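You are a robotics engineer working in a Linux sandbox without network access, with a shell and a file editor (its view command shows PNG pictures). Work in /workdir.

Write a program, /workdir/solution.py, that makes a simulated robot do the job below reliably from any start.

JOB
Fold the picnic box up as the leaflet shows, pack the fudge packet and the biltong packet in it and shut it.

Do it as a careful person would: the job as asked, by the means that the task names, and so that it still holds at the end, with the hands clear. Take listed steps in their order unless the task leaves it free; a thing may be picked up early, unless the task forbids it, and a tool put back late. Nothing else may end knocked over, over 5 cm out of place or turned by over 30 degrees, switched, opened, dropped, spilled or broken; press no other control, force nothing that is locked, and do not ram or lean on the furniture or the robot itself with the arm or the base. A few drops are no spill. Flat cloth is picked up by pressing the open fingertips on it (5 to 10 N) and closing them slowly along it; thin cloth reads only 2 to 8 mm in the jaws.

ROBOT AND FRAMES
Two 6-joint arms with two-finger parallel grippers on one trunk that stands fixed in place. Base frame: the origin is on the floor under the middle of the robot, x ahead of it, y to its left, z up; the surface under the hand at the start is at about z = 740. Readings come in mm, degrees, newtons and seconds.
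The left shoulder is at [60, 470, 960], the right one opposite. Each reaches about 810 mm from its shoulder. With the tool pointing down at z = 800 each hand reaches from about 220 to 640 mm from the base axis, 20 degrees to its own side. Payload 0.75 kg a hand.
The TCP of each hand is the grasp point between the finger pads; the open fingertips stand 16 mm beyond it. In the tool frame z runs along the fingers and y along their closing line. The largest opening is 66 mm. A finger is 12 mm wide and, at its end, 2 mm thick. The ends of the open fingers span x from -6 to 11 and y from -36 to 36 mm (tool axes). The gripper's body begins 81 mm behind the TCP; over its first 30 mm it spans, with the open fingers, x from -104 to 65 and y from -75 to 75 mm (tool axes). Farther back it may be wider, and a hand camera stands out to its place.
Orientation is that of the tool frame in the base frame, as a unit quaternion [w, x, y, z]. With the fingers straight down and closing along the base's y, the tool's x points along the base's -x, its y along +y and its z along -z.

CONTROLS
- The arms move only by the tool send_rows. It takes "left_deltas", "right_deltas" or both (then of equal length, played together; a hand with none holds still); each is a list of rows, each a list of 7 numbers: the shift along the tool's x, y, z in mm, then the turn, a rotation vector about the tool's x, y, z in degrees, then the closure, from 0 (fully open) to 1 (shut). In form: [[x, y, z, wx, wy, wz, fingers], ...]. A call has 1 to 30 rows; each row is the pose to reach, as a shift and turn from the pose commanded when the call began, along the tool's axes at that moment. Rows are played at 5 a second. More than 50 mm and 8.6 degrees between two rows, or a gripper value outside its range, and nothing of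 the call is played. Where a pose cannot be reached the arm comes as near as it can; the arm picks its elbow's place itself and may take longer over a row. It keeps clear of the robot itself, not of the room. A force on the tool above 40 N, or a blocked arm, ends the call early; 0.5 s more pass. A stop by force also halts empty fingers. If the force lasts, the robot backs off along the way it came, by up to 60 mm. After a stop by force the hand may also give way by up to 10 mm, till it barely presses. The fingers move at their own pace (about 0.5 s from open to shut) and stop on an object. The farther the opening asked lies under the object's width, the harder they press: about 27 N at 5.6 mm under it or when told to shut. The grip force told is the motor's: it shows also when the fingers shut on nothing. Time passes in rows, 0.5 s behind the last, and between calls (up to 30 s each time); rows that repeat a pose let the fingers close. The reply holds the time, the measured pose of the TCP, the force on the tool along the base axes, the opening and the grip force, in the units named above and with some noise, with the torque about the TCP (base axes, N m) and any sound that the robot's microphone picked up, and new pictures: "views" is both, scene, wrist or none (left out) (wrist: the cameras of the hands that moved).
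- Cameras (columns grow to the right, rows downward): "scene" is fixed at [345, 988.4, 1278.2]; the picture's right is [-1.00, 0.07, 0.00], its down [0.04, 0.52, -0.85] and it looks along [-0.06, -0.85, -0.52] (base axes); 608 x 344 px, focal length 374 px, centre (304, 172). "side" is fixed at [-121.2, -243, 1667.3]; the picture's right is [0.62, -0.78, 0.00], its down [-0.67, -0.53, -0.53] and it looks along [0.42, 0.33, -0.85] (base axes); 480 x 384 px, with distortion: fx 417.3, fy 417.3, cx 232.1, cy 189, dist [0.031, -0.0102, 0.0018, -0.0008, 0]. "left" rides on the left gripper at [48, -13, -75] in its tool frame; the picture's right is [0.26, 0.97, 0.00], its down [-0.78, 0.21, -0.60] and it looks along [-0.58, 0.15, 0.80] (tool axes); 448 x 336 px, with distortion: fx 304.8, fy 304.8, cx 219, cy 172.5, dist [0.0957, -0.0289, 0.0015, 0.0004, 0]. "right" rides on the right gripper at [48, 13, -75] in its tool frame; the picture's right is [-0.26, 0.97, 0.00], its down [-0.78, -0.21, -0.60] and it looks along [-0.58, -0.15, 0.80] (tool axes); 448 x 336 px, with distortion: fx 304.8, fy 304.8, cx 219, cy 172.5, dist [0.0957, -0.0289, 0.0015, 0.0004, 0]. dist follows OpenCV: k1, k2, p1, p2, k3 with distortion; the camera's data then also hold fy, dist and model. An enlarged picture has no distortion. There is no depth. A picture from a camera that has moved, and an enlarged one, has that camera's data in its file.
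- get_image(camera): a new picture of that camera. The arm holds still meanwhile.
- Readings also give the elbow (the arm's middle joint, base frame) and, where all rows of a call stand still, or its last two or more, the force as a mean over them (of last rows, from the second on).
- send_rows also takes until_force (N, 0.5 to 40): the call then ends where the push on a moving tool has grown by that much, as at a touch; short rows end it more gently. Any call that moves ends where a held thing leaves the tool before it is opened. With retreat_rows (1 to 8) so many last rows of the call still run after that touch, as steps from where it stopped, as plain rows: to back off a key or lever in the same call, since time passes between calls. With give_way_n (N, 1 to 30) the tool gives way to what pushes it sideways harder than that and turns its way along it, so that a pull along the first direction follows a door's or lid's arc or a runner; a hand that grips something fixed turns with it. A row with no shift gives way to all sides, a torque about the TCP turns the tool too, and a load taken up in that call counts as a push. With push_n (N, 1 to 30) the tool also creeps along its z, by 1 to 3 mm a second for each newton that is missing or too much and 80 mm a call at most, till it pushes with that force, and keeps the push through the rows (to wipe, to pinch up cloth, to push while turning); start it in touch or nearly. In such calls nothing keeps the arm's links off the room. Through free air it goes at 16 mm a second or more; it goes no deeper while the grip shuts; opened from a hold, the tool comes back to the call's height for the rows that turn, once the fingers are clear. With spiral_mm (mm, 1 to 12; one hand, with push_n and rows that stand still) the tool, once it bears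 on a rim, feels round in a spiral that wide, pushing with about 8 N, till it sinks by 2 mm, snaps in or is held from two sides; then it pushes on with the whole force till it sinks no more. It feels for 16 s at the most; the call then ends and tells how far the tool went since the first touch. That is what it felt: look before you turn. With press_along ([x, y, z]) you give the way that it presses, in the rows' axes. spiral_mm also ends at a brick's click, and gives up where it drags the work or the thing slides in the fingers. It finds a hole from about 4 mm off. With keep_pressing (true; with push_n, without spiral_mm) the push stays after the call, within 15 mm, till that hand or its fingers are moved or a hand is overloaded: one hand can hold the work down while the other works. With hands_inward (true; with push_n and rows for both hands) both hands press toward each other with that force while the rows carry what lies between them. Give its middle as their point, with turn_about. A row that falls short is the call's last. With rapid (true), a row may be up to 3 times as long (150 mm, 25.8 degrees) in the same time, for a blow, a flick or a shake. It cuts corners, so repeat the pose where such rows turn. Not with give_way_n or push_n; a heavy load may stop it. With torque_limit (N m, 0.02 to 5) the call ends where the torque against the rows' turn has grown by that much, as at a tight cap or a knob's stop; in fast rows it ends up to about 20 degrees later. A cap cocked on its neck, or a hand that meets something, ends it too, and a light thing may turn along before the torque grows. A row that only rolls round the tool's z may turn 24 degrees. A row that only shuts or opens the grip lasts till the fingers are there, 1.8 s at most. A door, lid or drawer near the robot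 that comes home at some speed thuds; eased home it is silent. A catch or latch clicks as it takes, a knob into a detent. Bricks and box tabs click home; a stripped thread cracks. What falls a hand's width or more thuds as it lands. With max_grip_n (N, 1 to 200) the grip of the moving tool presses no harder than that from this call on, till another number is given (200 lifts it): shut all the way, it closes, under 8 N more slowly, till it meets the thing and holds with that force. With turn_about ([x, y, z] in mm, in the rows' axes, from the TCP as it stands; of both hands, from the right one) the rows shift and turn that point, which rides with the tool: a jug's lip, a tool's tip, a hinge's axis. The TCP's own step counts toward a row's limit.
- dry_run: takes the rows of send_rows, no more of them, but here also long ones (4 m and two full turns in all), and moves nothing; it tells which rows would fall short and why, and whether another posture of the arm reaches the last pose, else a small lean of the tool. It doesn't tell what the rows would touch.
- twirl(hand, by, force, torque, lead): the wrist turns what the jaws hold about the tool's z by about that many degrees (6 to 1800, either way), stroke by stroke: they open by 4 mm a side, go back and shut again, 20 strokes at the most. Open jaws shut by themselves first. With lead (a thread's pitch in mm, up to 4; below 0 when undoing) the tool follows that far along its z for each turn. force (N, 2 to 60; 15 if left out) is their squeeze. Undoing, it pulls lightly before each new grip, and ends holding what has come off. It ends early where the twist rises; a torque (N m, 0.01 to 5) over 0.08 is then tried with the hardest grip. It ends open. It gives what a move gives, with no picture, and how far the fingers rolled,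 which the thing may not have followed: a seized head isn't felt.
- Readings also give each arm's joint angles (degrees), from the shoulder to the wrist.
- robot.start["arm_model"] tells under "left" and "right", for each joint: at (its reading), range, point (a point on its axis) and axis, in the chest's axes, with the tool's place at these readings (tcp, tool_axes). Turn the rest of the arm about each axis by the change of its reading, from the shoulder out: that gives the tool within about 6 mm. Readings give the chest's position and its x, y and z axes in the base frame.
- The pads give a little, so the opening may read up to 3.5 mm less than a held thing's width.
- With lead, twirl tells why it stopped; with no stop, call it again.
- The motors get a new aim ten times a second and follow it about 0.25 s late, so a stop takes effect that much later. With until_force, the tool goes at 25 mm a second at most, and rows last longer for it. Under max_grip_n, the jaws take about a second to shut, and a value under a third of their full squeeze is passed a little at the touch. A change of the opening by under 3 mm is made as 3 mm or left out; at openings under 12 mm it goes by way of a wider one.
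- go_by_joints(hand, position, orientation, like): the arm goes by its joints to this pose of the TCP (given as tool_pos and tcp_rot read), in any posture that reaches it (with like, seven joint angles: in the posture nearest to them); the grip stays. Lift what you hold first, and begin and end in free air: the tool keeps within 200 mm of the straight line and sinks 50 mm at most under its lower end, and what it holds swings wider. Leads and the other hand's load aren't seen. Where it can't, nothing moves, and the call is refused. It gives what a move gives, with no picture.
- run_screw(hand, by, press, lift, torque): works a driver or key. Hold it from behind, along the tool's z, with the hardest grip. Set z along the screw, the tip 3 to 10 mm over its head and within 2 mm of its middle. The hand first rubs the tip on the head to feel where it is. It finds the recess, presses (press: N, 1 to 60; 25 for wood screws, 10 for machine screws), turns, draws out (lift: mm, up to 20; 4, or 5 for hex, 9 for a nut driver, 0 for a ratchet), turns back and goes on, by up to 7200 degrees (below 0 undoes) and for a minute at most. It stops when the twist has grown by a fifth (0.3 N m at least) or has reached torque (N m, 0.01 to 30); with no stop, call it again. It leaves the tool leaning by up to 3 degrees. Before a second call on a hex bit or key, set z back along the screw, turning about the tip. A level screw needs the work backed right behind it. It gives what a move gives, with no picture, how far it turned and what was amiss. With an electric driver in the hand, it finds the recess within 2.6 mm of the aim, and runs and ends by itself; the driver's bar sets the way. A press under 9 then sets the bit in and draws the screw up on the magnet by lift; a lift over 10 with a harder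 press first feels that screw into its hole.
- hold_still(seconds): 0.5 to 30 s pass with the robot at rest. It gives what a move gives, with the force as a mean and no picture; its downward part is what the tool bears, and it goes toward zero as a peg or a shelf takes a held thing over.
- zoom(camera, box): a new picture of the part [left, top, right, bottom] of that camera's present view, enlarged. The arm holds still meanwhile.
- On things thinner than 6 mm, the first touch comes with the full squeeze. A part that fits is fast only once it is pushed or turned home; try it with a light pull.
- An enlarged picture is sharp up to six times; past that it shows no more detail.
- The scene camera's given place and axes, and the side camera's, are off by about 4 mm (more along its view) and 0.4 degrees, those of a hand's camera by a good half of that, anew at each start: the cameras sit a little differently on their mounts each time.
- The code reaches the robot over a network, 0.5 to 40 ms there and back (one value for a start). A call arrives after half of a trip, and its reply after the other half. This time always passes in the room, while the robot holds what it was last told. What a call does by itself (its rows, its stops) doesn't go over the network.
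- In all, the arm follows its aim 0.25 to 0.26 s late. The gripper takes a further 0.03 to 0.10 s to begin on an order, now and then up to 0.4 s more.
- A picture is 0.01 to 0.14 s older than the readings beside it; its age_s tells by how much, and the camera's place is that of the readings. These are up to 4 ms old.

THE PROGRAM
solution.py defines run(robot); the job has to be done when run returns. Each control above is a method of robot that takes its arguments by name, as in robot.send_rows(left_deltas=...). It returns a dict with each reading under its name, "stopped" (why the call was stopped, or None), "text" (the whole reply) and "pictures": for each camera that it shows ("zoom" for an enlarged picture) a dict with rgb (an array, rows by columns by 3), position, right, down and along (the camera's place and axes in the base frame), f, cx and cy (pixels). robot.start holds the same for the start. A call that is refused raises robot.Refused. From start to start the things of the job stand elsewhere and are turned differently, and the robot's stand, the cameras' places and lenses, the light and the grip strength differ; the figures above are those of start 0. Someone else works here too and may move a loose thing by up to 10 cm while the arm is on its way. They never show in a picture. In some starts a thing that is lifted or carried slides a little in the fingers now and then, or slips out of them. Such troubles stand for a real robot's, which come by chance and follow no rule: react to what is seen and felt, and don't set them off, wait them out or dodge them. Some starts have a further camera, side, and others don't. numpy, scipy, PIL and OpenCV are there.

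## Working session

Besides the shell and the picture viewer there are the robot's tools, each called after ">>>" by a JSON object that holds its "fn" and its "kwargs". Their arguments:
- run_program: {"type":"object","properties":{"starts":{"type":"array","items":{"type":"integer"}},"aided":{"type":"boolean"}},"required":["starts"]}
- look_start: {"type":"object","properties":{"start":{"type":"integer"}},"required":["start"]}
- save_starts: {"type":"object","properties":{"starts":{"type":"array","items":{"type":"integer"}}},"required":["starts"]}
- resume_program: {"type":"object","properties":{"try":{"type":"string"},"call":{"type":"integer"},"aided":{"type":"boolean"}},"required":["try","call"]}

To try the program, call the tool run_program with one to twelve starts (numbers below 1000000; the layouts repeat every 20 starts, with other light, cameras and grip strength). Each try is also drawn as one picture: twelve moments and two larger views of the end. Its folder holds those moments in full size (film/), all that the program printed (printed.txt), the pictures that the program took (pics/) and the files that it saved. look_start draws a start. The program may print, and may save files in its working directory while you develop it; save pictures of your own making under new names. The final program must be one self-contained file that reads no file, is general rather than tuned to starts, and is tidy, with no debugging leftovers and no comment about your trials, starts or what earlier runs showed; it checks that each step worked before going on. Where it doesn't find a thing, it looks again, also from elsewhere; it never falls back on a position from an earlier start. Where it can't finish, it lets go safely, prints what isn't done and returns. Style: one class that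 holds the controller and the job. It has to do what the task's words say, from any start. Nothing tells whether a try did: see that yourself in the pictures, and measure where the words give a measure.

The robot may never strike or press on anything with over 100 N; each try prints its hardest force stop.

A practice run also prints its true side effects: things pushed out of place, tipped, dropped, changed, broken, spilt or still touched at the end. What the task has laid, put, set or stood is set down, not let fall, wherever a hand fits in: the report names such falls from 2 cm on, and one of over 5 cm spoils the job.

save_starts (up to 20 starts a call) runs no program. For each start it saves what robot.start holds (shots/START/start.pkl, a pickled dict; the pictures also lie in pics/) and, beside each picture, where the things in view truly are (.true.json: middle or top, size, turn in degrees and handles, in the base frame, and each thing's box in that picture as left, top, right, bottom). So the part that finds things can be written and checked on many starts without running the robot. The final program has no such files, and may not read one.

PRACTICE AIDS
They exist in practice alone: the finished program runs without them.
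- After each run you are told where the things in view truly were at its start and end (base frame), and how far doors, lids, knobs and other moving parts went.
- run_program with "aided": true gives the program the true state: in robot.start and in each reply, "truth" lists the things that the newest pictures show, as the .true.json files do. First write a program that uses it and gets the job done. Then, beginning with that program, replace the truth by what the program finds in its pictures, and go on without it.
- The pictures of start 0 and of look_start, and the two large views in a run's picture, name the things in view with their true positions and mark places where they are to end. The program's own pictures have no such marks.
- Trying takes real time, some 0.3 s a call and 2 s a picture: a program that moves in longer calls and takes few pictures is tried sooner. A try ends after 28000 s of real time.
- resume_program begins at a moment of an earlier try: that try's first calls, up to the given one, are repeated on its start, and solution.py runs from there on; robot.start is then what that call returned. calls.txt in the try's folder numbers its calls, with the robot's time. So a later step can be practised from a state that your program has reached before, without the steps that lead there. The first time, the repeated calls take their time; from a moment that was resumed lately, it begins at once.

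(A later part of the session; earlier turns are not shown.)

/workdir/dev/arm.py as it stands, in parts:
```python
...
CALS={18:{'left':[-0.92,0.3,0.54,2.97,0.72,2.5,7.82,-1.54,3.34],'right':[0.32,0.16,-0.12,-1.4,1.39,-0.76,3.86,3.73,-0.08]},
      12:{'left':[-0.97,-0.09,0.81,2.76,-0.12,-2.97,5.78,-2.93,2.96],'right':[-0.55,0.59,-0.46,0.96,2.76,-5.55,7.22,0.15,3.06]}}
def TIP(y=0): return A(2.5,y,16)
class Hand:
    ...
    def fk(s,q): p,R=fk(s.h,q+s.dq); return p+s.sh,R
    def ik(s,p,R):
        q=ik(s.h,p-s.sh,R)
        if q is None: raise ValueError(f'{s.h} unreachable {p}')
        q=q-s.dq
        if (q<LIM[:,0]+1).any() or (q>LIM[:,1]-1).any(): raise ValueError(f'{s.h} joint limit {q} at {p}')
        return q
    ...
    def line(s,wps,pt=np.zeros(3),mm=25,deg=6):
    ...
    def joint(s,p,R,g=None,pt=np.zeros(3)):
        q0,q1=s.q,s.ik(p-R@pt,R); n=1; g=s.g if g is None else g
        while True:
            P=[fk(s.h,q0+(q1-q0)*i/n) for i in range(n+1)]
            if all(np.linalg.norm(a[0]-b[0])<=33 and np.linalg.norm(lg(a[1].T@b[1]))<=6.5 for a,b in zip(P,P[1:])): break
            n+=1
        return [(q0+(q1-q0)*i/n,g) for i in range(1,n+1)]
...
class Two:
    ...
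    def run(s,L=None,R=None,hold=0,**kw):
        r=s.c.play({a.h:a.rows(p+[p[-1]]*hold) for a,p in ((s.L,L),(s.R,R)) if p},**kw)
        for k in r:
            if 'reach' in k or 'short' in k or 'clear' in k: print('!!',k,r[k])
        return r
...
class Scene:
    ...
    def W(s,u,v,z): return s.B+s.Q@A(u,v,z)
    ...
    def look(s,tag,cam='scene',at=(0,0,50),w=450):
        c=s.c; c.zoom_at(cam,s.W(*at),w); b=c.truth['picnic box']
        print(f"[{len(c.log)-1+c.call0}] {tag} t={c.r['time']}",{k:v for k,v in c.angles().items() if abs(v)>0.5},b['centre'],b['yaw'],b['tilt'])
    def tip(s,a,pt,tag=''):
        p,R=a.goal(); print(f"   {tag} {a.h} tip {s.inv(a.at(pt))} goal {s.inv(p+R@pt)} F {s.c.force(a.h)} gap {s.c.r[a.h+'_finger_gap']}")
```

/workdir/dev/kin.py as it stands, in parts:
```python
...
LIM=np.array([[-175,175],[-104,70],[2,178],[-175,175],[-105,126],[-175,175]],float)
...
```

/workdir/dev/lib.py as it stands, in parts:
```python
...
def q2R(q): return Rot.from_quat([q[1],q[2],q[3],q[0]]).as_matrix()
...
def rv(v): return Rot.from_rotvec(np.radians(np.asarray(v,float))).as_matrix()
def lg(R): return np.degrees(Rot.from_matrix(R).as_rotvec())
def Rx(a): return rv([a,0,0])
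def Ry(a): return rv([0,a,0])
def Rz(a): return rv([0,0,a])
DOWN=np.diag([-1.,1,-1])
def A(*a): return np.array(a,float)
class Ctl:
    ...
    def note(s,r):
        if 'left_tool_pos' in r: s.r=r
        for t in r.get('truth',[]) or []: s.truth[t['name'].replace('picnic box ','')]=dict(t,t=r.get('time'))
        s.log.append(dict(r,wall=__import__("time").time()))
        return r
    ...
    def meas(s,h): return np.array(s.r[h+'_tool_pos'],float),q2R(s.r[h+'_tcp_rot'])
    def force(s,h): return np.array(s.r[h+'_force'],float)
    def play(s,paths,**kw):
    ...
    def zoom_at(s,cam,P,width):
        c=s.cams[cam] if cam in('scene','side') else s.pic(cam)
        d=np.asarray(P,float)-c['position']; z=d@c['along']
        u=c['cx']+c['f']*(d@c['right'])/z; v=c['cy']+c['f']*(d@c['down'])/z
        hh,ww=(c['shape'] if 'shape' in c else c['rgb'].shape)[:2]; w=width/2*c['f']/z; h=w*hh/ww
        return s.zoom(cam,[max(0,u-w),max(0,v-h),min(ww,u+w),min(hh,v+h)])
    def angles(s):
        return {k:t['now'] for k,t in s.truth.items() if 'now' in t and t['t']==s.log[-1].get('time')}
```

```bash
cd /workdir; cat > dev/e9.py <<'E'
def main(c,robot):
    T=Two(c,CALS[12]); L,R=T.L,T.R; S=Scene(c,T); W=S.W; Q=S.Q
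    tl=TIP()
    for RL,RR in ((Rz(60)@DOWN,Rx(20)@DOWN),(Rx(-30)@DOWN,Ry(-25)@Rz(-70)@DOWN)):
        T.run(L.joint(W(0,200,40),RL,1,tl),R.joint(W(0,-130,40),RR,1,tl))
        T.run(L.line([(W(0,200,5),)],tl,8),R.line([(W(0,-130,5),)],tl,8),hold=2)
        for d in ((0,0,-8),(0,0,-22),(8,0,-22),(-8,0,-22),(0,8,-22),(0,-8,-22),(0,0,-22),(0,0,-8)):
            T.run(L.line([(W(0,200,0)+d,)],tl,4),R.line([(W(0,-130,0)+d,)],tl,4),hold=2); S.tip(L,tl,d); S.tip(R,tl,d)
        T.run(L.line([(W(0,200,40),)],tl,8),R.line([(W(0,-130,40),)],tl,8))
    S.look('end')
E
dev/mk dev/arm.py dev/e9.py
```

```text
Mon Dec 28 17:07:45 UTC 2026
```

>>> {"fn": "run_program", "kwargs": {"starts": [12], "aided": true}}

```text
start 12: the program ran to its end; ended at 30 s after 23 calls; force stops 16, the hardest at 64 N; side effects: none; picture: runs/012_start12/film.png
truly, at the start (base frame, mm): picnic box middle [375.0, 124.0, 741.0], turned 8.0 degrees; fudge packet middle [304.0, -193.0, 751.0], turned -94.0 degrees; picnic box inside top [375.0, 126.0, 743.0], turned 8.0 degrees; biltong packet middle [424.0, -258.0, 751.0], turned 177.0 degrees; picnic box left side middle [263.0, 109.0, 741.0], turned to 0.0 degrees (shut 90.0, open 0.0); picnic box front wall middle [391.0, 7.0, 741.0], turned to -0.0 degrees (shut 90.0, open 0.0); picnic box left front ear middle [279.0, -7.0, 741.0], turned to -0.0 degrees (shut 90.0, open 0.0); picnic box wall top middle [395.0, -22.0, 741.0], turned to -0.0 degrees (shut 90.0, open 0.0); picnic box inner wall middle [399.0, -52.0, 741.0], turned to -0.0 degrees (shut 90.0, open 0.0); picnic box right side middle [487.0, 140.0, 741.0], turned to 0.0 degrees (shut 90.0, open 0.0); picnic box back wall middle [359.0, 242.0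, 741.0], turned to -0.0 degrees (shut 90.0, open 0.0); picnic box right front ear middle [503.0, 23.0, 741.0], turned to -0.0 degrees (shut 90.0, open 0.0); picnic box left back ear middle [247.0, 225.0, 741.0], turned to 0.0 degrees (shut 90.0, open 0.0); picnic box right back ear middle [471.0, 256.0, 741.0], turned to 0.0 degrees (shut 90.0, open 0.0); picnic box lid middle [344.0, 354.0, 741.0], turned to 0.0 degrees (shut 90.0, open 0.0); soap mould leaflet middle [676.0, -126.0, 873.0], turned 90.0 degrees
truly, at the end (base frame, mm): picnic box middle [376.0, 122.0, 742.0], turned 7.0 degrees; fudge packet middle [304.0, -193.0, 751.0], turned -94.0 degrees; picnic box inside top [376.0, 124.0, 743.0], turned 7.0 degrees; biltong packet middle [424.0, -258.0, 751.0], turned 177.0 degrees; picnic box front wall middle [391.0, 4.0, 741.0], turned to -0.0 degrees (shut 90.0, open 0.0); picnic box wall top middle [394.0, -25.0, 742.0], turned to 0.2 degrees (shut 90.0, open 0.0); picnic box lid middle [347.0, 351.0, 741.0], turned to 0.0 degrees (shut 90.0, open 0.0); picnic box inner wall middle [398.0, -54.0, 742.0], turned to -0.0 degrees (shut 90.0, open 0.0); picnic box back wall middle [361.0, 239.0, 742.0], turned to -0.0 degrees (shut 90.0, open 0.0); picnic box left lid wing middle [245.0, 342.0, 742.0], turned to 0.2 degrees (shut 90.0, open 0.0); picnic box right lid wing middle [449.0, 367.0, 742.0], turned to 0.2 degrees (shut 90.0, open 0.0); picnic box left front ear middle [278.0, -9.0, 742.0], turned to 0.0 degrees (shut 90.0, open 0.0); picnic box right front ear middle [503.0, 19.0, 742.0], turned to 0.0 degrees (shut 90.0, open 0.0); picnic box lid flap middle [334.0, 459.0, 742.0], turned to 0.0 degrees (shut 90.0, open 0.0); picnic box left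 back ear middle [249.0, 225.0, 742.0], turned to 0.0 degrees (shut 90.0, open 0.0); picnic box right back ear middle [474.0, 252.0, 742.0], turned to 0.0 degrees (shut 90.0, open 0.0)
truly, parts that move: picnic box left side turns from 90 (shut) to 0 (open) degrees: 0 at the start, 0 to 0 on the way, 0 at the end; picnic box front wall turns from 90 (shut) to 0 (open) degrees: -0 at the start, -0 to -0 on the way, -0 at the end; picnic box left front ear turns from 90 (shut) to 0 (open) degrees: -0 at the start, -0 to -0 on the way, 0 at the end; picnic box wall top turns from 90 (shut) to 0 (open) degrees: -0 at the start, -0 to 0.2 on the way, 0.2 at the end; picnic box inner wall turns from 90 (shut) to 0 (open) degrees: -0 at the start, -0 to -0 on the way, -0 at the end; picnic box right side turns from 90 (shut) to 0 (open) degrees: 0 at the start, 0 to 0 on the way, 0 at the end; picnic box back wall turns from 90 (shut) to 0 (open) degrees: -0 at the start, -0.1 to -0 on the way, -0 at the end; picnic box right front ear turns from 90 (shut) to 0 (open) degrees: -0 at the start, -0 to -0 on the way, 0 at the end
```

```bash
cd /workdir; dev/show 3 0.7; cat > dev/stiff.py <<'E'
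for f in ('lib','kin'): exec(open(f'dev/{f}.py').read())
import glob,sys
np.set_printoptions(precision=2)
L=pickle.load(open(sys.argv[1]+'/log.pkl','rb'))
for h in H:
    for r in L:
        if 'cmd' not in r: continue
        qc=ik(h,*r['cmd'][h]); q=ik(h,A(*r[h+'_tool_pos']),q2R(r[h+'_tcp_rot']))
        J=fk(h,q,True)[2]; J=J.copy(); J[:3]/=1000
        F=r.get(h+'_mean force',r[h+'_force'])
        print(h,qc-q,-J.T@np.r_[F,r[h+'_ft_torque']],F)
E
python3 dev/stiff.py $(ls -d runs/* | tail -1)
```

```text
STOPPED stopped in row 6 (left hand): the force on the tool passed its limit at 40 N (the readings are from after the stop); the commanded pose is now the measured one
   (0, 0, -8) left tip [ -1.6 197.6   4.1] goal [  0. 200.  -8.] F [-1.   1.3  1.4] gap 0.0
   (0, 0, -8) right tip [   1.1 -127.2    2.8] goal [   0. -130.   -8.] F [0.6 1.1 0.6] gap 0.0
STOPPED stopped in row 3 (left hand): the force on the tool passed its limit at 61 N (the readings are from after the stop); the commanded pose is now the measured one
   (0, 0, -22) left tip [ -1.2 197.6   4. ] goal [  0. 200. -22.] F [0.4 0.4 3.8] gap 0.0
   (0, 0, -22) right tip [   3.3 -125.1    2.7] goal [   0. -130.  -22.] F [-0.7 -0.6  2.3] gap 0.0
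STOPPED stopped in row 3 (left hand): the force on the tool passed its limit at 49 N (the readings are from after the stop); the commanded pose is now the measured one
   (8, 0, -22) left tip [ -0.9 197.6   3.9] goal [  7.9 198.9 -22. ] F [-0.3 -0.4  5.1] gap 0.0
   (8, 0, -22) right tip [   6.2 -122.3    2.7] goal [   7.9 -131.1  -22. ] F [3.1 3.5 2.3] gap 0.0
STOPPED stopped in row 3 (left hand): the force on the tool passed its limit at 50 N (the readings are from after the stop); the commanded pose is now the measured one
   (-8, 0, -22) left tip [ -0.9 197.7   3.9] goal [ -7.9 201.1 -22. ] F [-1.1 -0.1  4.6] gap 0.0
   (-8, 0, -22) right tip [   6.2 -122.5    2.6] goal [  -7.9 -128.9  -22. ] F [-1.3 -3.4  3.2] gap 0.0
STOPPED stopped in row 3 (left hand): the force on the tool passed its limit at 59 N (the readings are from after the stop); the commanded pose is now the measured one
   (0, 8, -22) left tip [ -0.2 197.    3.9] goal [  1.1 207.9 -22. ] F [-1.6  1.3  5.7] gap 0.7
   (0, 8, -22) right tip [   6.8 -122.1    2.6] goal [   1.1 -122.1  -22. ] F [ 0.5 -0.7  3.8] gap 0.0
STOPPED stopped in row 3 (left hand): the force on the tool passed its limit at 47 N (the readings are from after the stop); the commanded pose is now the measured one
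   (0, -8, -22) left tip [ -0.4 197.1   3.9] goal [ -1.1 192.1 -22. ] F [-1.2 -0.9  5. ] gap 0.4
   (0, -8, -22) right tip [   7.3 -121.6    2.9] goal [  -1.1 -137.9  -22. ] F [0.5 1.1 1.7] gap 0.0
STOPPED stopped in row 3 (left hand): the force on the tool passed its limit at 51 N (the readings are from after the stop); the commanded pose is now the measured one
   (0, 0, -22) left tip [ -0.5 197.3   3.9] goal [ -0. 200. -22.] F [-1.   0.9  3.8] gap 0.2
   (0, 0, -22) right tip [   7.4 -121.4    2.6] goal [  -0. -130.  -22.] F [-1.5 -2.7  5.6] gap 0.0
STOPPED stopped in row 3 (left hand): the force on the tool passed its limit at 51 N (the readings are from after the stop); the commanded pose is now the measured one
   (0, 0, -8) left tip [ -0.5 197.3   3.9] goal [  0. 200.  -8.] F [-1.1 -1.   4.9] gap 0.0
   (0, 0, -8) right tip [   7.5 -121.2    2.8] goal [  -0. -130.   -8.] F [-0.4 -1.4  3.3] gap 0.0
STOPPED stopped in row 5 (left hand): the force on the tool passed its limit at 44 N (the readings are from after the stop); the commanded pose is now the measured one
   (0, 0, -8) left tip [  1.  199.3   4.7] goal [  0. 200.  -8.] F [-1.4  0.7  6.9] gap 0.0
   (0, 0, -8) right tip [   3.4 -129.2    4.1] goal [  -0. -130.   -8.] F [-1.1 -0.9  4. ] gap 0.0
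STOPPED stopped in row 3 (left hand): the force on the tool passed its limit at 63 N (the readings are from after the stop); the commanded pose is now the measured one
   (0, 0, -22) left tip [  1.3 199.1   4.7] goal [  0. 200. -22.] F [-0.5  1.1  5.9] gap 0.0
   (0, 0, -22) right tip [   4.8 -127.6    4.2] goal [   0. -130.  -22.] F [-1.  -0.1  1.1] gap 0.0
STOPPED stopped in row 2 (left hand): the force on the tool passed its limit at 64 N (the readings are from after the stop); the commanded pose is now the measured one
   (8, 0, -22) left tip [  2.1 198.7   4.6] goal [  7.9 198.9 -22. ] F [-2.2  2.9  9.4] gap 0.0
   (8, 0, -22) right tip [   6.7 -126.     4. ] goal [   7.9 -131.1  -22. ] F [1.5 3.9 2.8] gap 0.0
STOPPED stopped in row 3 (left hand): the force on the tool passed its limit at 46 N (the readings are from after the stop); the commanded pose is now the measured one
   (-8, 0, -22) left tip [  3.4 198.1   4.6] goal [ -7.9 201.1 -22. ] F [-0.8  1.2  5.8] gap 0.0
   (-8, 0, -22) right tip [   8.  -126.5    4.2] goal [  -7.9 -128.9  -22. ] F [1.4 2.4 1.1] gap 0.0
STOPPED stopped in row 3 (left hand): the force on the tool passed its limit at 46 N (the readings are from after the stop); the commanded pose is now the measured one
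   (0, 8, -22) left tip [  4.  197.6   4.5] goal [  1.1 207.9 -22. ] F [-0.8  2.   7.6] gap 0.0
   (0, 8, -22) right tip [   8.9 -126.4    3.8] goal [   1.1 -122.1  -22. ] F [-0.1  2.   2. ] gap 0.0
STOPPED stopped in row 3 (left hand): the force on the tool passed its limit at 51 N (the readings are from after the stop); the commanded pose is now the measured one
   (0, -8, -22) left tip [  4.7 197.4   4.9] goal [ -1.1 192.1 -22. ] F [-1.8  2.2  7.3] gap 0.0
   (0, -8, -22) right tip [  10.4 -126.2    4.1] goal [  -1.1 -137.9  -22. ] F [1.2 2.  1.8] gap 0.0
STOPPED stopped in row 3 (left hand): the force on the tool passed its limit at 47 N (the readings are from after the stop); the commanded pose is now the measured one
   (0, 0, -22) left tip [  4.9 197.3   4.9] goal [ -0. 200. -22.] F [-0.7  2.6  6. ] gap 0.0
   (0, 0, -22) right tip [  10.6 -126.2    3.9] goal [   0. -130.  -22.] F [-2.8 -1.2  3.5] gap 0.0
STOPPED stopped in row 3 (left hand): the force on the tool passed its limit at 46 N (the readings are from after the stop); the commanded pose is now the measured one
   (0, 0, -8) left tip [  5.  197.2   4.8] goal [ -0. 200.  -8.] F [-0.7  2.2  7.1] gap 0.0
   (0, 0, -8) right tip [  10.4 -126.2    4. ] goal [  -0. -130.   -8.] F [-0.9  1.5  3.5] gap 0.0
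[23] end t=30.1 {} [376.0, 122.0, 742.0] 7.0 0
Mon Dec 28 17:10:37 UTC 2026
left [ 0.61 -0.7   0.34  0.72  0.56 -0.63] [ 0.01 -0.19  1.24 -0.08  0.75 -0.06] [3.6, -1.7, -2.5]
left [ 0.17  0.6   0.3   1.7   0.08 -1.32] [ 0.08  0.35  0.28  0.02  0.01 -0.02] [0.28, -0.34, 1.03]
left [ 0.15  2.83  0.01  1.76 -2.27 -1.55] [-0.13  9.19 -0.53 -0.   -2.65  0.01] [-12.18, 6.66, 37.0]
left [ 0.29  5.49 -0.82  1.22 -4.4  -0.95] [-0.14  1.24  0.66 -0.05  0.03 -0.03] [0.4, 0.4, 3.8]
left [ 0.88  6.04 -2.23  1.25 -3.3   0.22] [ 0.16  1.63  0.75  0.06 -0.02  0.  ] [-0.3, -0.4, 5.1]
left [-0.91  3.57  1.65  0.75 -5.5  -1.09] [ 0.23  1.29  0.28  0.03 -0.19 -0.04] [-1.1, -0.1, 4.6]
left [ 1.64  5.21 -0.17  1.11 -3.89  0.83] [-0.05  1.43 -0.03 -0.11 -0.38 -0.09] [-1.6, 1.3, 5.7]
left [-1.56  5.85 -1.74  0.96 -3.05 -2.19] [ 0.46  1.51  0.5   0.11 -0.1  -0.02] [-1.2, -0.9, 5.0]
left [ 0.37  4.33 -0.19  0.96 -3.92 -0.32] [-0.09  1.    0.03 -0.05 -0.21 -0.02] [-1.0, 0.9, 3.8]
left [ 0.41  1.69  0.08  0.82 -1.24 -0.3 ] [ 0.49  1.47  0.51  0.13 -0.12 -0.04] [-1.1, -1.0, 4.9]
left [ 0.14 -1.05 -0.3   0.02  0.21  0.06] [ 0.2  -0.75 -0.38  0.03  0.05 -0.  ] [-0.2, -0.6, -2.5]
left [ 0.32  0.37 -0.11  0.87  0.27 -0.54] [-0.25  0.58  0.84  0.18  0.16  0.01] [1.6, 0.1, 1.1]
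left [ 0.11  0.38 -0.35  0.54 -0.44 -0.29] [ 0.36  0.73 -1.18 -0.21 -0.82  0.01] [-3.95, 0.65, 5.13]
left [-0.89  2.47 -0.78 -0.59 -2.67  0.25] [-0.02  1.8   0.19  0.11 -0.7   0.02] [-1.4, 0.7, 6.9]
left [-0.93  5.4  -1.33 -3.86 -3.61  4.13] [-0.21  1.7   0.48  0.08 -0.44 -0.04] [-0.5, 1.1, 5.9]
left [-1.    5.56 -2.61 -1.56 -3.38  1.45] [-0.51  2.31 -0.01 -0.04 -0.74  0.01] [-2.2, 2.9, 9.4]
left [-2.16  3.33  1.3  -4.64 -4.53  4.15] [-0.21  1.57  0.28  0.05 -0.45 -0.01] [-0.8, 1.2, 5.8]
left [ 0.13  4.81 -1.1   0.28 -3.37  0.18] [-0.47  2.11  0.47  0.11 -0.52  0.02] [-0.8, 2.0, 7.6]
left [-3.68  5.   -1.48 -2.4  -4.48 -0.54] [-0.33  1.73 -0.09 -0.06 -0.67  0.01] [-1.8, 2.2, 7.3]
left [-1.5   4.51 -0.42 -0.76 -3.82  0.94] [-0.65  1.57  0.24  0.   -0.29  0.03] [-0.7, 2.6, 6.0]
left [-1.34  0.78  0.13  2.62 -2.69 -3.55] [-0.5   1.97  0.44  0.03 -0.42 -0.02] [-0.7, 2.2, 7.1]
left [-0.11 -0.84 -0.    0.74  0.81 -0.75] [-0.03 -0.5   0.58  0.13  0.44  0.01] [2.3, -1.0, -3.0]
right [ 0.17  0.03  0.6   1.35 -1.27 -0.62] [ 0.09 -0.31 -1.18  0.17 -0.77  0.07] [-2.1, -3.5, 0.7]
right [ 0.16  0.19  0.32  0.74 -0.82 -0.59] [-0.08  0.58 -0.5  -0.01 -0.51 -0.04] [-2.02, -2.48, 2.19]
right [ 0.16  1.48  0.3   1.01 -1.52 -1.28] [ 0.08  6.89  0.31 -0.14 -1.71 -0.03] [-7.82, -11.26, 16.93]
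right [ 0.15  3.11 -0.06  1.2  -1.88 -1.28] [-0.18  1.12  0.38 -0.11 -0.1   0.02] [-0.7, -0.6, 2.3]
right [-1.07  3.36 -0.76  0.09 -0.75 -1.27] [ 0.25  2.19  2.29 -0.2   0.9  -0.  ] [3.1, 3.5, 2.3]
right [ 0.94  0.87  2.59  0.58 -1.96 -0.05] [ 0.56  1.18 -0.2   0.06 -0.38 -0.04] [-1.3, -3.4, 3.2]
right [ 0.53  3.76 -1.8  -1.01  0.16  1.29] [ 0.43  2.    0.96 -0.04  0.05 -0.01] [0.5, -0.7, 3.8]
right [-1.    0.58  3.24  1.1  -1.79 -2.19] [-0.11  1.13  0.86 -0.14  0.21 -0.04] [0.5, 1.1, 1.7]
right [ 0.34  2.82  0.07 -0.84 -0.09  0.5 ] [ 0.19  2.55  0.6  -0.09 -0.31 -0.03] [-1.5, -2.7, 5.6]
right [ 0.24 -0.05  1.07 -1.12  1.46  0.86] [ 0.3   1.53  0.45 -0.07 -0.14 -0.06] [-0.4, -1.4, 3.3]
right [ 0.2  -0.88 -0.51  0.27  0.32 -0.02] [ 0.02 -0.53 -0.02  0.07  0.15  0.05] [0.7, 0.8, -1.3]
right [ 0.35  0.48 -0.28 -0.16 -0.1   0.43] [ 0.4   0.07 -0.88 -0.04 -0.67  0.02] [-1.5, -3.6, 1.2]
right [ 0.23  0.44 -0.33  0.64 -0.35 -0.41] [ 0.62  0.01 -1.09  0.   -0.87  0.04] [-1.47, -4.18, 1.66]
right [ 0.25  1.53  0.15  0.25 -1.6   0.21] [-0.22  2.14  0.87  0.12 -0.02 -0.06] [-1.1, -0.9, 4.0]
right [ 0.28  3.22 -0.25 -0.11 -2.17  0.85] [-0.44  0.66  0.28 -0.1   0.11 -0.07] [-1.0, -0.1, 1.1]
right [-1.21  3.58 -1.28  1.5  -1.25 -1.41] [-0.57  2.41  2.24  0.32  0.84  0.03] [1.5, 3.9, 2.8]
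right [ 1.22  1.17  2.16 -0.1  -2.06  1.52] [-0.12  1.11  1.21  0.2   0.46  0.03] [1.4, 2.4, 1.1]
right [ 0.19  4.1  -2.46  1.78  0.05 -1.11] [-0.69  1.42  1.13  0.07  0.37  0.02] [-0.1, 2.0, 2.0]
right [-0.48  0.41  3.68 -0.16 -2.92  0.52] [-0.09  1.42  1.27  0.26  0.38  0.05] [1.2, 2.0, 1.8]
right [ 0.67  3.08 -0.35  1.42 -0.24 -0.87] [-1.01  1.58  0.3  -0.13 -0.11  0.02] [-2.8, -1.2, 3.5]
right [ 0.64 -0.01  1.24  1.78  0.37 -1.3 ] [-0.92  2.07  1.26  0.07  0.27  0.04] [-0.9, 1.5, 3.5]
right [ 0.43 -1.05  0.12  0.08  0.65 -0.57] [-0.53 -0.46  0.82 -0.03  0.83 -0.03] [1.6, 4.1, -2.2]
```

```bash
cd /workdir; cat > dev/arm.py <<'E'
FRIC=A(.33,.6,.38,.5,.25,.5)
KJ=A(60,265,227,60,45,10.4)*math.pi/180
CALS={18:{'left':[-0.92,0.3,0.54,2.97,0.72,2.5,7.82,-1.54,3.34],'right':[0.32,0.16,-0.12,-1.4,1.39,-0.76,3.86,3.73,-0.08]},
      12:{'left':[-0.97,-0.09,0.81,2.76,-0.12,-2.97,5.78,-2.93,2.96],'right':[-0.55,0.59,-0.46,0.96,2.76,-5.55,7.22,0.15,3.06]}}
def TIP(y=0): return A(2.5,y,16)
Z3=np.zeros(3)
class Hand:
    def __init__(s,c,h,cal):
        s.c,s.h=c,h; s.dq,s.sh=A(*cal[:6]),A(*cal[6:9]); s.dir=np.zeros(6); s.trim=np.zeros(6)
        s.q=s.qm(); s.g=c.g[h]; s.load=np.zeros(6); s.F=np.zeros(3)
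    def qm(s): return ik(s.h,*s.c.meas(s.h))
    def fk(s,q): p,R=fk(s.h,q+s.dq); return p+s.sh,R
    def ik(s,p,R):
        q=ik(s.h,p-s.sh,R)
        if q is None: raise ValueError(f'{s.h} unreachable {p}')
        q=q-s.dq
        if (q<LIM[:,0]+1).any() or (q>LIM[:,1]-1).any(): raise ValueError(f'{s.h} joint limit {q} at {p}')
        return q
    def pose(s): return s.fk(s.qm())
    def goal(s): return s.fk(s.q)
    def at(s,pt): p,R=s.pose(); return p+R@pt
    def bend(s,q,F,pt):
        if not F.any(): return np.zeros(6)
        p,R,J,_,_=fk(s.h,q+s.dq,True)
        return J.T@np.r_[F,np.cross(R@pt,F)]/1000/KJ
    def line(s,wps,pt=Z3,mm=25,deg=6,dF=5):
        p0,R0=s.goal(); p0=p0+R0@pt; g=s.g; F0=s.F; out=[]
        for w in wps:
            p,R,g1,F=(list(w)+[None]*3)[:4]
            p=p0 if p is None else p; R=R0 if R is None else R; g=g if g1 is None else g1; F=F0 if F is None else A(*F)
            d=lg(R0.T@R); n=max(1,math.ceil(np.linalg.norm(p-p0)/mm),math.ceil(np.linalg.norm(d)/deg),math.ceil(np.linalg.norm(F-F0)/dF))
            for i in range(1,n+1):
                Ri=R0@rv(d*i/n); q=s.ik(p0+(p-p0)*i/n-Ri@pt,Ri); Fi=F0+(F-F0)*i/n
                out.append((q,g,Fi,s.bend(q,Fi,pt)))
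            p0,R0,F0=p,R,F
        return out
    def joint(s,p,R,g=None,pt=Z3):
        q0,q1=s.q,s.ik(p-R@pt,R); n=1; g=s.g if g is None else g
        while True:
            P=[fk(s.h,q0+(q1-q0)*i/n) for i in range(n+1)]
            if all(np.linalg.norm(a[0]-b[0])<=33 and np.linalg.norm(lg(a[1].T@b[1]))<=6.2 for a,b in zip(P,P[1:])): break
            n+=1
        return [(q0+(q1-q0)*i/n,g,Z3,np.zeros(6)) for i in range(1,n+1)]
    def stay(s,g=None): return [(s.q,s.g if g is None else g,s.F,s.load)]
    def rows(s,path):
        out=[]
        for q,g,F,load in path:
            s.dir=np.clip(s.dir+(q+load-s.q-s.load)/0.12,-1,1); s.q,s.g,s.F,s.load=q,g,F,load
            out.append((*fk(s.h,q+load+s.dir*FRIC+s.trim),g))
        return out
class Two:
    def __init__(s,c,cal):
        s.c=c; s.L=Hand(c,'left',cal['left']); s.R=Hand(c,'right',cal['right']); c.two=s
        if c.RS:
            for a in (s.L,s.R):
                q,g,d,t,F,l=c.RS['two'][a.h]; a.q,a.g,a.dir,a.trim,a.F,a.load=A(*q),g,A(*d),A(*t),A(*F),A(*l)
    def run(s,L=None,R=None,hold=0,**kw):
        r=s.c.play({a.h:a.rows(p+[p[-1]]*hold) for a,p in ((s.L,L),(s.R,R)) if p},**kw)
        for k in r:
            if 'reach' in k or 'short' in k or 'clear' in k: print('!!',k,r[k])
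        if r['stopped']: raise RuntimeError(r['stopped'])
        return r
    def go(s,a,path,**kw): return s.run(**{a.h[0].upper():path},**kw)
    def settle(s,*hands,n=3,tol=1.2,rot=.5):
        for k in range(n):
            paths={}
            for a in hands:
                e=a.q-a.qm(); d=a.goal()[0]-a.pose()[0]
                if np.linalg.norm(d)>tol or np.linalg.norm(lg(a.goal()[1].T@a.pose()[1]))>rot:
                    nd=np.where(np.abs(e)>0.1,np.sign(e),a.dir)
                    a.trim+=np.where(np.abs(e)>0.1,np.where(nd*a.dir>0,e*.9,e*.5),0); a.dir=nd
                    a.trim=np.clip(a.trim,-1.5,1.5)
                    paths[a.h[0].upper()]=a.stay()
            if not paths: break
            s.run(**paths)
    def state(s): return {a.h:(a.q.tolist(),a.g,a.dir.tolist(),a.trim.tolist(),a.F.tolist(),a.load.tolist()) for a in (s.L,s.R)}
class Scene:
    def __init__(s,c,T):
        s.c,s.T=c,T; s.upd()
    def upd(s):
        t=s.c.truth; s.B=A(*t['picnic box']['centre']); s.B[2]=740; yaw=t['picnic box']['yaw']
        ps=[(A(*t[n]['pivot']),v) for n,v in (('front wall',-91.5),('back wall',91.7)) if n in t and t[n]['t']==t['picnic box']['t']]
        if len(ps)==2:
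            d=ps[1][0]-ps[0][0]; yaw=(yaw+np.degrees(np.arctan2(-d[0],d[1])))/2
        s.Q=Rz(yaw)
    def W(s,u,v,z): return s.B+s.Q@A(u,v,z)
    def inv(s,p): return s.Q.T@(p-s.B)
    def look(s,tag,cam='scene',at=(0,0,50),w=450):
        c=s.c; c.zoom_at(cam,s.W(*at),w); b=c.truth['picnic box']
        print(f"[{len(c.log)-1+c.call0}] {tag} t={c.r['time']}",{k:v for k,v in c.angles().items() if abs(v)>0.5},b['centre'],b['yaw'],b['tilt'])
    def tip(s,a,pt,tag=''):
        p,R=a.goal(); print(f"   {tag} {a.h} tip {s.inv(a.at(pt))} goal {s.inv(p+R@pt)} F {s.c.force(a.h)} gap {s.c.r[a.h+'_finger_gap']}")
    def tips(s,a,tag=''):
        g=s.c.r[a.h+'_finger_gap']
        print(f"   {tag} {a.h} +y {s.inv(a.at(TIP(g/2)))} -y {s.inv(a.at(TIP(-g/2)))} F {s.Q.T@s.c.force(a.h)} T {s.Q.T@A(*s.c.r[a.h+'_ft_torque'])*100} gap {g} gf {s.c.r[a.h+'_grasp_force']} dq {a.q-a.qm()}")
E
cat > dev/e10.py <<'E'
def main(c,robot):
    T=Two(c,CALS[12]); L,R=T.L,T.R; S=Scene(c,T); W=S.W; Q=S.Q
    RO=lambda f:Q@Ry(-f)@Rz(90)@DOWN
    pt=TIP(33)
    T.run(L.joint(W(76,20,40),RO(1.5),0,pt))
    T.run(L.line([(W(76,20,9),)],pt,8)); T.settle(L); S.tips(L,'hover')
    T.run(L.line([(W(76,20,2.8),)],pt,3)); S.tips(L,'touch')
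    T.run(L.line([(None,None,None,(0,0,-15))],pt)); S.tips(L,'press'); S.look('press',at=(112,20,20),w=250)
    for gap in (63,60):
        pt=TIP(gap/2)
        T.run(L.line([(W(76,20,2.8),None,1-gap/66)],pt)); S.tips(L,gap)
    S.look('closed',at=(112,20,20),w=250)
    for f in (5,10,20,30,45):
        T.run(L.line([(W(76,20,2.8),RO(f))],pt,deg=2)); S.tips(L,f); S.look(f,at=(112,20,20),w=250)
    T.run(L.line([(W(76,20,5),None,0,Z3)],pt)); S.tips(L,'open'); S.look('open',at=(112,20,20),w=250)
E
dev/mk dev/arm.py dev/e10.py
```

```text
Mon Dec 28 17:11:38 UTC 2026
```

>>> {"fn": "run_program", "kwargs": {"starts": [12], "aided": true}}

```text
start 12: the program ran to its end; ended at 15 s after 17 calls; force stops 0; side effects: picnic is still touched; picture: runs/013_start12/film.png
truly, at the start (base frame, mm): picnic box middle [375.0, 124.0, 741.0], turned 8.0 degrees; fudge packet middle [304.0, -193.0, 751.0], turned -94.0 degrees; picnic box inside top [375.0, 126.0, 743.0], turned 8.0 degrees; biltong packet middle [424.0, -258.0, 751.0], turned 177.0 degrees; picnic box left side middle [263.0, 109.0, 741.0], turned to 0.0 degrees (shut 90.0, open 0.0); picnic box front wall middle [391.0, 7.0, 741.0], turned to -0.0 degrees (shut 90.0, open 0.0); picnic box left front ear middle [279.0, -7.0, 741.0], turned to -0.0 degrees (shut 90.0, open 0.0); picnic box wall top middle [395.0, -22.0, 741.0], turned to -0.0 degrees (shut 90.0, open 0.0); picnic box inner wall middle [399.0, -52.0, 741.0], turned to -0.0 degrees (shut 90.0, open 0.0); picnic box right side middle [487.0, 140.0, 741.0], turned to 0.0 degrees (shut 90.0, open 0.0); picnic box back wall middle [359.0, 242.0, 741.0], turned to -0.0 degrees (shut 90.0, open 0.0); picnic box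 right front ear middle [503.0, 23.0, 741.0], turned to -0.0 degrees (shut 90.0, open 0.0); picnic box left back ear middle [247.0, 225.0, 741.0], turned to 0.0 degrees (shut 90.0, open 0.0); picnic box right back ear middle [471.0, 256.0, 741.0], turned to 0.0 degrees (shut 90.0, open 0.0); picnic box lid middle [344.0, 354.0, 741.0], turned to 0.0 degrees (shut 90.0, open 0.0); soap mould leaflet middle [676.0, -126.0, 873.0], turned 90.0 degrees
truly, at the end (base frame, mm): picnic box middle [375.0, 125.0, 741.0], turned 8.0 degrees; fudge packet middle [304.0, -193.0, 751.0], turned -94.0 degrees; picnic box inside top [375.0, 127.0, 743.0], turned 8.0 degrees; biltong packet middle [424.0, -258.0, 751.0], turned 177.0 degrees; picnic box right side middle [487.0, 140.0, 742.0], turned to 0.0 degrees (shut 90.0, open 0.0); picnic box right back ear middle [471.0, 257.0, 742.0], turned to 0.0 degrees (shut 90.0, open 0.0); picnic box back wall middle [359.0, 242.0, 741.0], turned to 0.0 degrees (shut 90.0, open 0.0); picnic box right front ear middle [503.0, 24.0, 742.0], turned to 0.0 degrees (shut 90.0, open 0.0); picnic box front wall middle [391.0, 8.0, 742.0], turned to 0.0 degrees (shut 90.0, open 0.0); picnic box wall top middle [395.0, -22.0, 742.0], turned to 0.0 degrees (shut 90.0, open 0.0); picnic box right lid wing middle [445.0, 371.0, 742.0], turned to 0.0 degrees (shut 90.0, open 0.0); picnic box left side middle [263.0, 109.0, 742.0], turned to -0.0 degrees (shut 90.0, open 0.0); picnic box inner wall middle [399.0, -51.0, 742.0], turned to 0.0 degrees (shut 90.0, open 0.0); picnic box lid middle [343.0, 354.0, 742.0], turned to -0.0 degrees (shut 90.0, open 0.0); picnic box left back ear middle [247.0, 226.0, 742.0], turned to 0.0 degrees (shut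 90.0, open 0.0); picnic box leaflet middle [674.0, 311.0, 873.0], turned -90.0 degrees
truly, parts that move: picnic box left side turns from 90 (shut) to 0 (open) degrees: 0 at the start, 0 to 0 on the way, -0 at the end; picnic box front wall turns from 90 (shut) to 0 (open) degrees: -0 at the start, -0 to -0 on the way, 0 at the end; picnic box left front ear turns from 90 (shut) to 0 (open) degrees: -0 at the start, -0 to -0 on the way, -0 at the end; picnic box wall top turns from 90 (shut) to 0 (open) degrees: -0 at the start, -0 to -0 on the way, 0 at the end; picnic box inner wall turns from 90 (shut) to 0 (open) degrees: -0 at the start, -0 to -0 on the way, 0 at the end; picnic box right side turns from 90 (shut) to 0 (open) degrees: 0 at the start, 0 to 0 on the way, 0 at the end; picnic box back wall turns from 90 (shut) to 0 (open) degrees: -0 at the start, -0 to -0 on the way, 0 at the end; picnic box right front ear turns from 90 (shut) to 0 (open) degrees: -0 at the start, -0 to -0 on the way, 0 at the end
```

```bash
cd /workdir; dev/show 3 0.7
```

```text
   hover left +y [78.3 21.4  8.6] -y [144.3  21.3  11. ] F [-0.3 -0.5 -2.8] T [-2.3  5.4  0. ] gap 66.0 gf 0.1 dq [-0.  -0.   0.1 -0.7  0.1  0.3]
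   touch left +y [81.4 17.6  7.4] -y [147.3  17.6  10.6] F [-1.8  0.7 -0.1] T [ 6.9 -1.  -4. ] gap 66.0 gf 0.0 dq [-0.   0.5  0.1 -0.6  0.8  0.3]
   press left +y [79.6 19.3  3.5] -y [145.4  19.4   6.3] F [-0.8 -0.4 15.5] T [-5.  51.2  2. ] gap 65.8 gf 0.1 dq [-0.1  0.2 -0.2 -0.5  0.9  0.3]
[8] press t=9.5 {} [375.0, 124.0, 741.0] 8.0 0
   63 left +y [79.9 19.2  3.7] -y [142.4  19.2   6.1] F [ 2.5 -3.2 11.5] T [-0.8 37.5 -3. ] gap 62.5 gf 0.1 dq [-0.1  0.1  0.1 -0.4  0.6  0.2]
   60 left +y [80.1 19.2  3.5] -y [139.3  19.3   5.9] F [ 3.1 -3.5  8.8] T [-6.6 32.2  6. ] gap 59.2 gf 0.1 dq [-0.   0.   0.2 -0.6  0.5  0.4]
[11] closed t=11.0 {} [376.0, 124.0, 741.0] 8.0 0
   5 left +y [79.9 19.2  3.6] -y [138.6  19.2   9.5] F [ 5.1 -4.8  7.6] T [-4.2 27.8  8. ] gap 59.0 gf 0.2 dq [-0.2  0.2 -0.2 -0.2  1.   0. ]
[13] 5 t=11.9 {} [376.0, 124.0, 741.0] 8.0 0
   10 left +y [79.3 19.6  4. ] -y [137.1  19.6  14.8] F [ 5.5 -5.4  7.2] T [-4.7 23.9  6. ] gap 58.7 gf 0.1 dq [-0.2  0.2 -0.1 -0.2  0.6  0.1]
[15] 10 t=13.1 {} [375.0, 125.0, 741.0] 8.0 0
   20 left +y [79.1 19.7  4.3] -y [134.   19.9  24.7] F [ 4.7 -4.5  7.4] T [-3.6 17.7  7. ] gap 58.5 gf 0.1 dq [-0.2  0.2 -0.2 -0.3  0.6  0.2]
[17] 20 t=14.7 {} [375.0, 125.0, 741.0] 8.0 0
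Traceback (most recent call last):
  File "solution.py", line 327, in run
    try: main(c,robot)
         ~~~~^^^^^^^^^
  File "solution.py", line 321, in main
    T.run(L.line([(W(76,20,2.8),RO(f))],pt,deg=2)); S.tips(L,f); S.look(f,at=(112,20,20),w=250)
          ~~~~~~^^^^^^^^^^^^^^^^^^^^^^^^^^^^^^^^^
  File "solution.py", line 245, in line
    Ri=R0@rv(d*i/n); q=s.ik(p0+(p-p0)*i/n-Ri@pt,Ri); Fi=F0+(F-F0)*i/n
                       ~~~~^^^^^^^^^^^^^^^^^^^^^^^^
  File "solution.py", line 229, in ik
    if (q<LIM[:,0]+1).any() or (q>LIM[:,1]-1).any(): raise ValueError(f'{s.h} joint limit {q} at {p}')
                                                     ^^^^^^^^^^^^^^^^^^^^^^^^^^^^^^^^^^^^^^^^^^^^^^^^^
ValueError: left joint limit [ -45.4   38.4   96.4   39.8   34.8 -174.9] at [465.8 159.4 771.1]
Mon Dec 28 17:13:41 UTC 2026
```

```bash
cd /workdir; cat > dev/e11.py <<'E'
def main(c,robot):
    T=Two(c,CALS[12]); L,R=T.L,T.R
    for RL,RR in ((Rz(-80)@DOWN,Rz(60)@DOWN),(Rx(-35)@DOWN,Rx(35)@DOWN)):
        T.run(L.joint(A(380,200,830),RL,0),R.joint(A(360,-80,830),RR,0))
        for d in (3,2.4,1.8,1.2,.6,0,-.6,-1.2,-2,-1.7,-1.4,-1.1,-.8,-.5,-.2,.1,.4,.7,1,-2,2):
            c.play({a.h:[(*fk(a.h,a.q+d),0)] for a in (L,R)})
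            with np.printoptions(precision=2): print(d,*[a.qm()-a.q for a in (L,R)],*[d-(a.qm()-a.q) for a in (L,R)])
        c.note(robot.hold_still(seconds=3))
        with np.printoptions(precision=2): print('wait',*[a.qm()-a.q for a in (L,R)])
E
dev/mk dev/arm.py dev/e11.py
```

```text
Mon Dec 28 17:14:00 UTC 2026
```

>>> {"fn": "run_program", "kwargs": {"starts": [12]}}

```text
start 12: the program ran to its end; ended at 3 s after 2 calls; force stops 0; side effects: none; picture: runs/014_start12/film.png
truly, at the start (base frame, mm): picnic box middle [375.0, 124.0, 741.0], turned 8.0 degrees; fudge packet middle [304.0, -193.0, 751.0], turned -94.0 degrees; picnic box inside top [375.0, 126.0, 743.0], turned 8.0 degrees; biltong packet middle [424.0, -258.0, 751.0], turned 177.0 degrees; picnic box left side middle [263.0, 109.0, 741.0], turned to 0.0 degrees (shut 90.0, open 0.0); picnic box front wall middle [391.0, 7.0, 741.0], turned to -0.0 degrees (shut 90.0, open 0.0); picnic box left front ear middle [279.0, -7.0, 741.0], turned to -0.0 degrees (shut 90.0, open 0.0); picnic box wall top middle [395.0, -22.0, 741.0], turned to -0.0 degrees (shut 90.0, open 0.0); picnic box inner wall middle [399.0, -52.0, 741.0], turned to -0.0 degrees (shut 90.0, open 0.0); picnic box right side middle [487.0, 140.0, 741.0], turned to 0.0 degrees (shut 90.0, open 0.0); picnic box back wall middle [359.0, 242.0, 741.0], turned to -0.0 degrees (shut 90.0, open 0.0); picnic box right front ear middle [503.0, 23.0, 741.0], turned to -0.0 degrees (shut 90.0, open 0.0); picnic box left back ear middle [247.0, 225.0, 741.0], turned to 0.0 degrees (shut 90.0, open 0.0); picnic box right back ear middle [471.0, 256.0, 741.0], turned to 0.0 degrees (shut 90.0, open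 0.0); picnic box lid middle [344.0, 354.0, 741.0], turned to 0.0 degrees (shut 90.0, open 0.0); soap mould leaflet middle [676.0, -126.0, 873.0], turned 90.0 degrees
truly, at the end (base frame, mm): picnic box middle [375.0, 124.0, 741.0], turned 8.0 degrees; fudge packet middle [304.0, -193.0, 751.0], turned -94.0 degrees; picnic box inside top [375.0, 126.0, 743.0], turned 8.0 degrees; biltong packet middle [424.0, -258.0, 751.0], turned 177.0 degrees; picnic box back wall middle [359.0, 242.0, 741.0], turned to -0.0 degrees (shut 90.0, open 0.0); picnic box inner wall middle [399.0, -52.0, 741.0], turned to -0.0 degrees (shut 90.0, open 0.0); picnic box wall top middle [395.0, -22.0, 741.0], turned to -0.0 degrees (shut 90.0, open 0.0); picnic box front wall middle [391.0, 7.0, 741.0], turned to -0.0 degrees (shut 90.0, open 0.0); picnic box right back ear middle [471.0, 256.0, 741.0], turned to 0.0 degrees (shut 90.0, open 0.0); picnic box left front ear middle [279.0, -7.0, 741.0], turned to -0.0 degrees (shut 90.0, open 0.0); picnic box right side middle [487.0, 140.0, 741.0], turned to 0.0 degrees (shut 90.0, open 0.0); picnic box left back ear middle [247.0, 225.0, 741.0], turned to 0.0 degrees (shut 90.0, open 0.0); picnic box left side middle [263.0, 109.0, 741.0], turned to 0.0 degrees (shut 90.0, open 0.0); picnic box lid middle [344.0, 354.0, 741.0], turned to 0.0 degrees (shut 90.0, open 0.0); picnic box right front ear middle [503.0, 23.0, 741.0], turned to -0.0 degrees (shut 90.0, open 0.0); picnic box right lid wing middle [445.0, 371.0, 741.0], turned to 0.0 degrees (shut 90.0, open 0.0)
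truly, parts that move: picnic box left side turns from 90 (shut) to 0 (open) degrees: 0 at the start, 0 to 0 on the way, 0 at the end; picnic box front wall turns from 90 (shut) to 0 (open) degrees: -0 at the start, -0 to -0 on the way, -0 at the end; picnic box left front ear turns from 90 (shut) to 0 (open) degrees: -0 at the start, -0 to -0 on the way, -0 at the end; picnic box wall top turns from 90 (shut) to 0 (open) degrees: -0 at the start, -0 to -0 on the way, -0 at the end; picnic box inner wall turns from 90 (shut) to 0 (open) degrees: -0 at the start, -0 to -0 on the way, -0 at the end; picnic box right side turns from 90 (shut) to 0 (open) degrees: 0 at the start, 0 to 0 on the way, 0 at the end; picnic box back wall turns from 90 (shut) to 0 (open) degrees: -0 at the start, -0 to -0 on the way, -0 at the end; picnic box right front ear turns from 90 (shut) to 0 (open) degrees: -0 at the start, -0 to -0 on the way, -0 at the end
```

```bash
cd /workdir; dev/show 3 0.7
```

```text
Traceback (most recent call last):
  File "solution.py", line 321, in run
    try: main(c,robot)
         ~~~~^^^^^^^^^
  File "solution.py", line 313, in main
    c.play({a.h:[(*fk(a.h,a.q+d),0)] for a in (L,R)})
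    ~~~~~~^^^^^^^^^^^^^^^^^^^^^^^^^^^^^^^^^^^^^^^^^^^
  File "solution.py", line 47, in play
    r=s.note(s.robot.send_rows(**args,**kw))
             ~~~~~~~~~~~~~~~~~^^^^^^^^^^^^^
Refused: row 1 steps farther than a row can; nothing moved
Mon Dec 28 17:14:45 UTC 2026
```

```bash
cd /workdir; cat > dev/e11.py <<'E'
def main(c,robot):
    T=Two(c,CALS[12]); L,R=T.L,T.R
    for RL,RR in ((Rz(-80)@DOWN,Rz(60)@DOWN),(Rx(-35)@DOWN,Rx(35)@DOWN)):
        T.run(L.joint(A(380,200,860),RL,0),R.joint(A(360,-80,860),RR,0)); d0=0
        for d in (3,2.4,1.8,1.2,.6,0,-.6,-1.2,-2,-1.7,-1.4,-1.1,-.8,-.5,-.2,.1,.4,.7,1,-2,2,0):
            n=math.ceil(abs(d-d0)/1.2)
            c.play({a.h:[(*fk(a.h,a.q+d0+(d-d0)*(i+1)/n),0) for i in range(n)] for a in (L,R)}); d0=d
            with np.printoptions(precision=2,floatmode='fixed',sign=' '): print(f'{d:4.1f}',*[a.qm()-a.q for a in (L,R)],*[d-(a.qm()-a.q) for a in (L,R)])
        c.note(robot.hold_still(seconds=3))
        with np.printoptions(precision=2,floatmode='fixed',sign=' '): print('wait',*[a.qm()-a.q for a in (L,R)])
E
dev/mk dev/arm.py dev/e11.py
```

```text
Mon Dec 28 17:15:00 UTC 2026
```

>>> {"fn": "run_program", "kwargs": {"starts": [12], "aided": true}}

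```text
start 12: the program ran to its end; ended at 50 s after 48 calls; force stops 0; side effects: none; picture: runs/015_start12/film.png
truly, at the start (base frame, mm): picnic box middle [375.0, 124.0, 741.0], turned 8.0 degrees; fudge packet middle [304.0, -193.0, 751.0], turned -94.0 degrees; picnic box inside top [375.0, 126.0, 743.0], turned 8.0 degrees; biltong packet middle [424.0, -258.0, 751.0], turned 177.0 degrees; picnic box left side middle [263.0, 109.0, 741.0], turned to 0.0 degrees (shut 90.0, open 0.0); picnic box front wall middle [391.0, 7.0, 741.0], turned to -0.0 degrees (shut 90.0, open 0.0); picnic box left front ear middle [279.0, -7.0, 741.0], turned to -0.0 degrees (shut 90.0, open 0.0); picnic box wall top middle [395.0, -22.0, 741.0], turned to -0.0 degrees (shut 90.0, open 0.0); picnic box inner wall middle [399.0, -52.0, 741.0], turned to -0.0 degrees (shut 90.0, open 0.0); picnic box right side middle [487.0, 140.0, 741.0], turned to 0.0 degrees (shut 90.0, open 0.0); picnic box back wall middle [359.0, 242.0, 741.0], turned to -0.0 degrees (shut 90.0, open 0.0); picnic box right front ear middle [503.0, 23.0, 741.0], turned to -0.0 degrees (shut 90.0, open 0.0); picnic box left back ear middle [247.0, 225.0, 741.0], turned to 0.0 degrees (shut 90.0, open 0.0); picnic box right back ear middle [471.0, 256.0, 741.0], turned to 0.0 degrees (shut 90.0, open 0.0); picnic box lid middle [344.0, 354.0, 741.0], turned to 0.0 degrees (shut 90.0, open 0.0); soap mould leaflet middle [676.0, -126.0, 873.0], turned 90.0 degrees
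truly, at the end (base frame, mm): picnic box middle [375.0, 124.0, 741.0], turned 8.0 degrees; fudge packet middle [304.0, -193.0, 751.0], turned -94.0 degrees; picnic box inside top [375.0, 126.0, 743.0], turned 8.0 degrees; biltong packet middle [424.0, -258.0, 751.0], turned 177.0 degrees; picnic box back wall middle [359.0, 242.0, 741.0], turned to -0.0 degrees (shut 90.0, open 0.0); picnic box inner wall middle [399.0, -52.0, 741.0], turned to -0.0 degrees (shut 90.0, open 0.0); picnic box wall top middle [395.0, -22.0, 741.0], turned to -0.0 degrees (shut 90.0, open 0.0); picnic box front wall middle [391.0, 7.0, 741.0], turned to -0.0 degrees (shut 90.0, open 0.0); picnic box left front ear middle [279.0, -7.0, 741.0], turned to -0.0 degrees (shut 90.0, open 0.0); picnic box right back ear middle [471.0, 256.0, 741.0], turned to 0.0 degrees (shut 90.0, open 0.0); picnic box right side middle [487.0, 140.0, 741.0], turned to 0.0 degrees (shut 90.0, open 0.0); picnic box left back ear middle [247.0, 225.0, 741.0], turned to 0.0 degrees (shut 90.0, open 0.0); picnic box left side middle [263.0, 109.0, 741.0], turned to 0.0 degrees (shut 90.0, open 0.0); picnic box lid middle [344.0, 354.0, 741.0], turned to 0.0 degrees (shut 90.0, open 0.0); picnic box right front ear middle [503.0, 23.0, 741.0], turned to -0.0 degrees (shut 90.0, open 0.0); picnic box right lid wing middle [445.0, 371.0, 741.0], turned to 0.0 degrees (shut 90.0, open 0.0)
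truly, parts that move: picnic box left side turns from 90 (shut) to 0 (open) degrees: 0 at the start, 0 to 0 on the way, 0 at the end; picnic box front wall turns from 90 (shut) to 0 (open) degrees: -0 at the start, -0 to -0 on the way, -0 at the end; picnic box left front ear turns from 90 (shut) to 0 (open) degrees: -0 at the start, -0 to -0 on the way, -0 at the end; picnic box wall top turns from 90 (shut) to 0 (open) degrees: -0 at the start, -0 to -0 on the way, -0 at the end; picnic box inner wall turns from 90 (shut) to 0 (open) degrees: -0 at the start, -0 to -0 on the way, -0 at the end; picnic box right side turns from 90 (shut) to 0 (open) degrees: 0 at the start, 0 to 0 on the way, 0 at the end; picnic box back wall turns from 90 (shut) to 0 (open) degrees: -0 at the start, -0 to -0 on the way, -0 at the end; picnic box right front ear turns from 90 (shut) to 0 (open) degrees: -0 at the start, -0 to -0 on the way, -0 at the end
```

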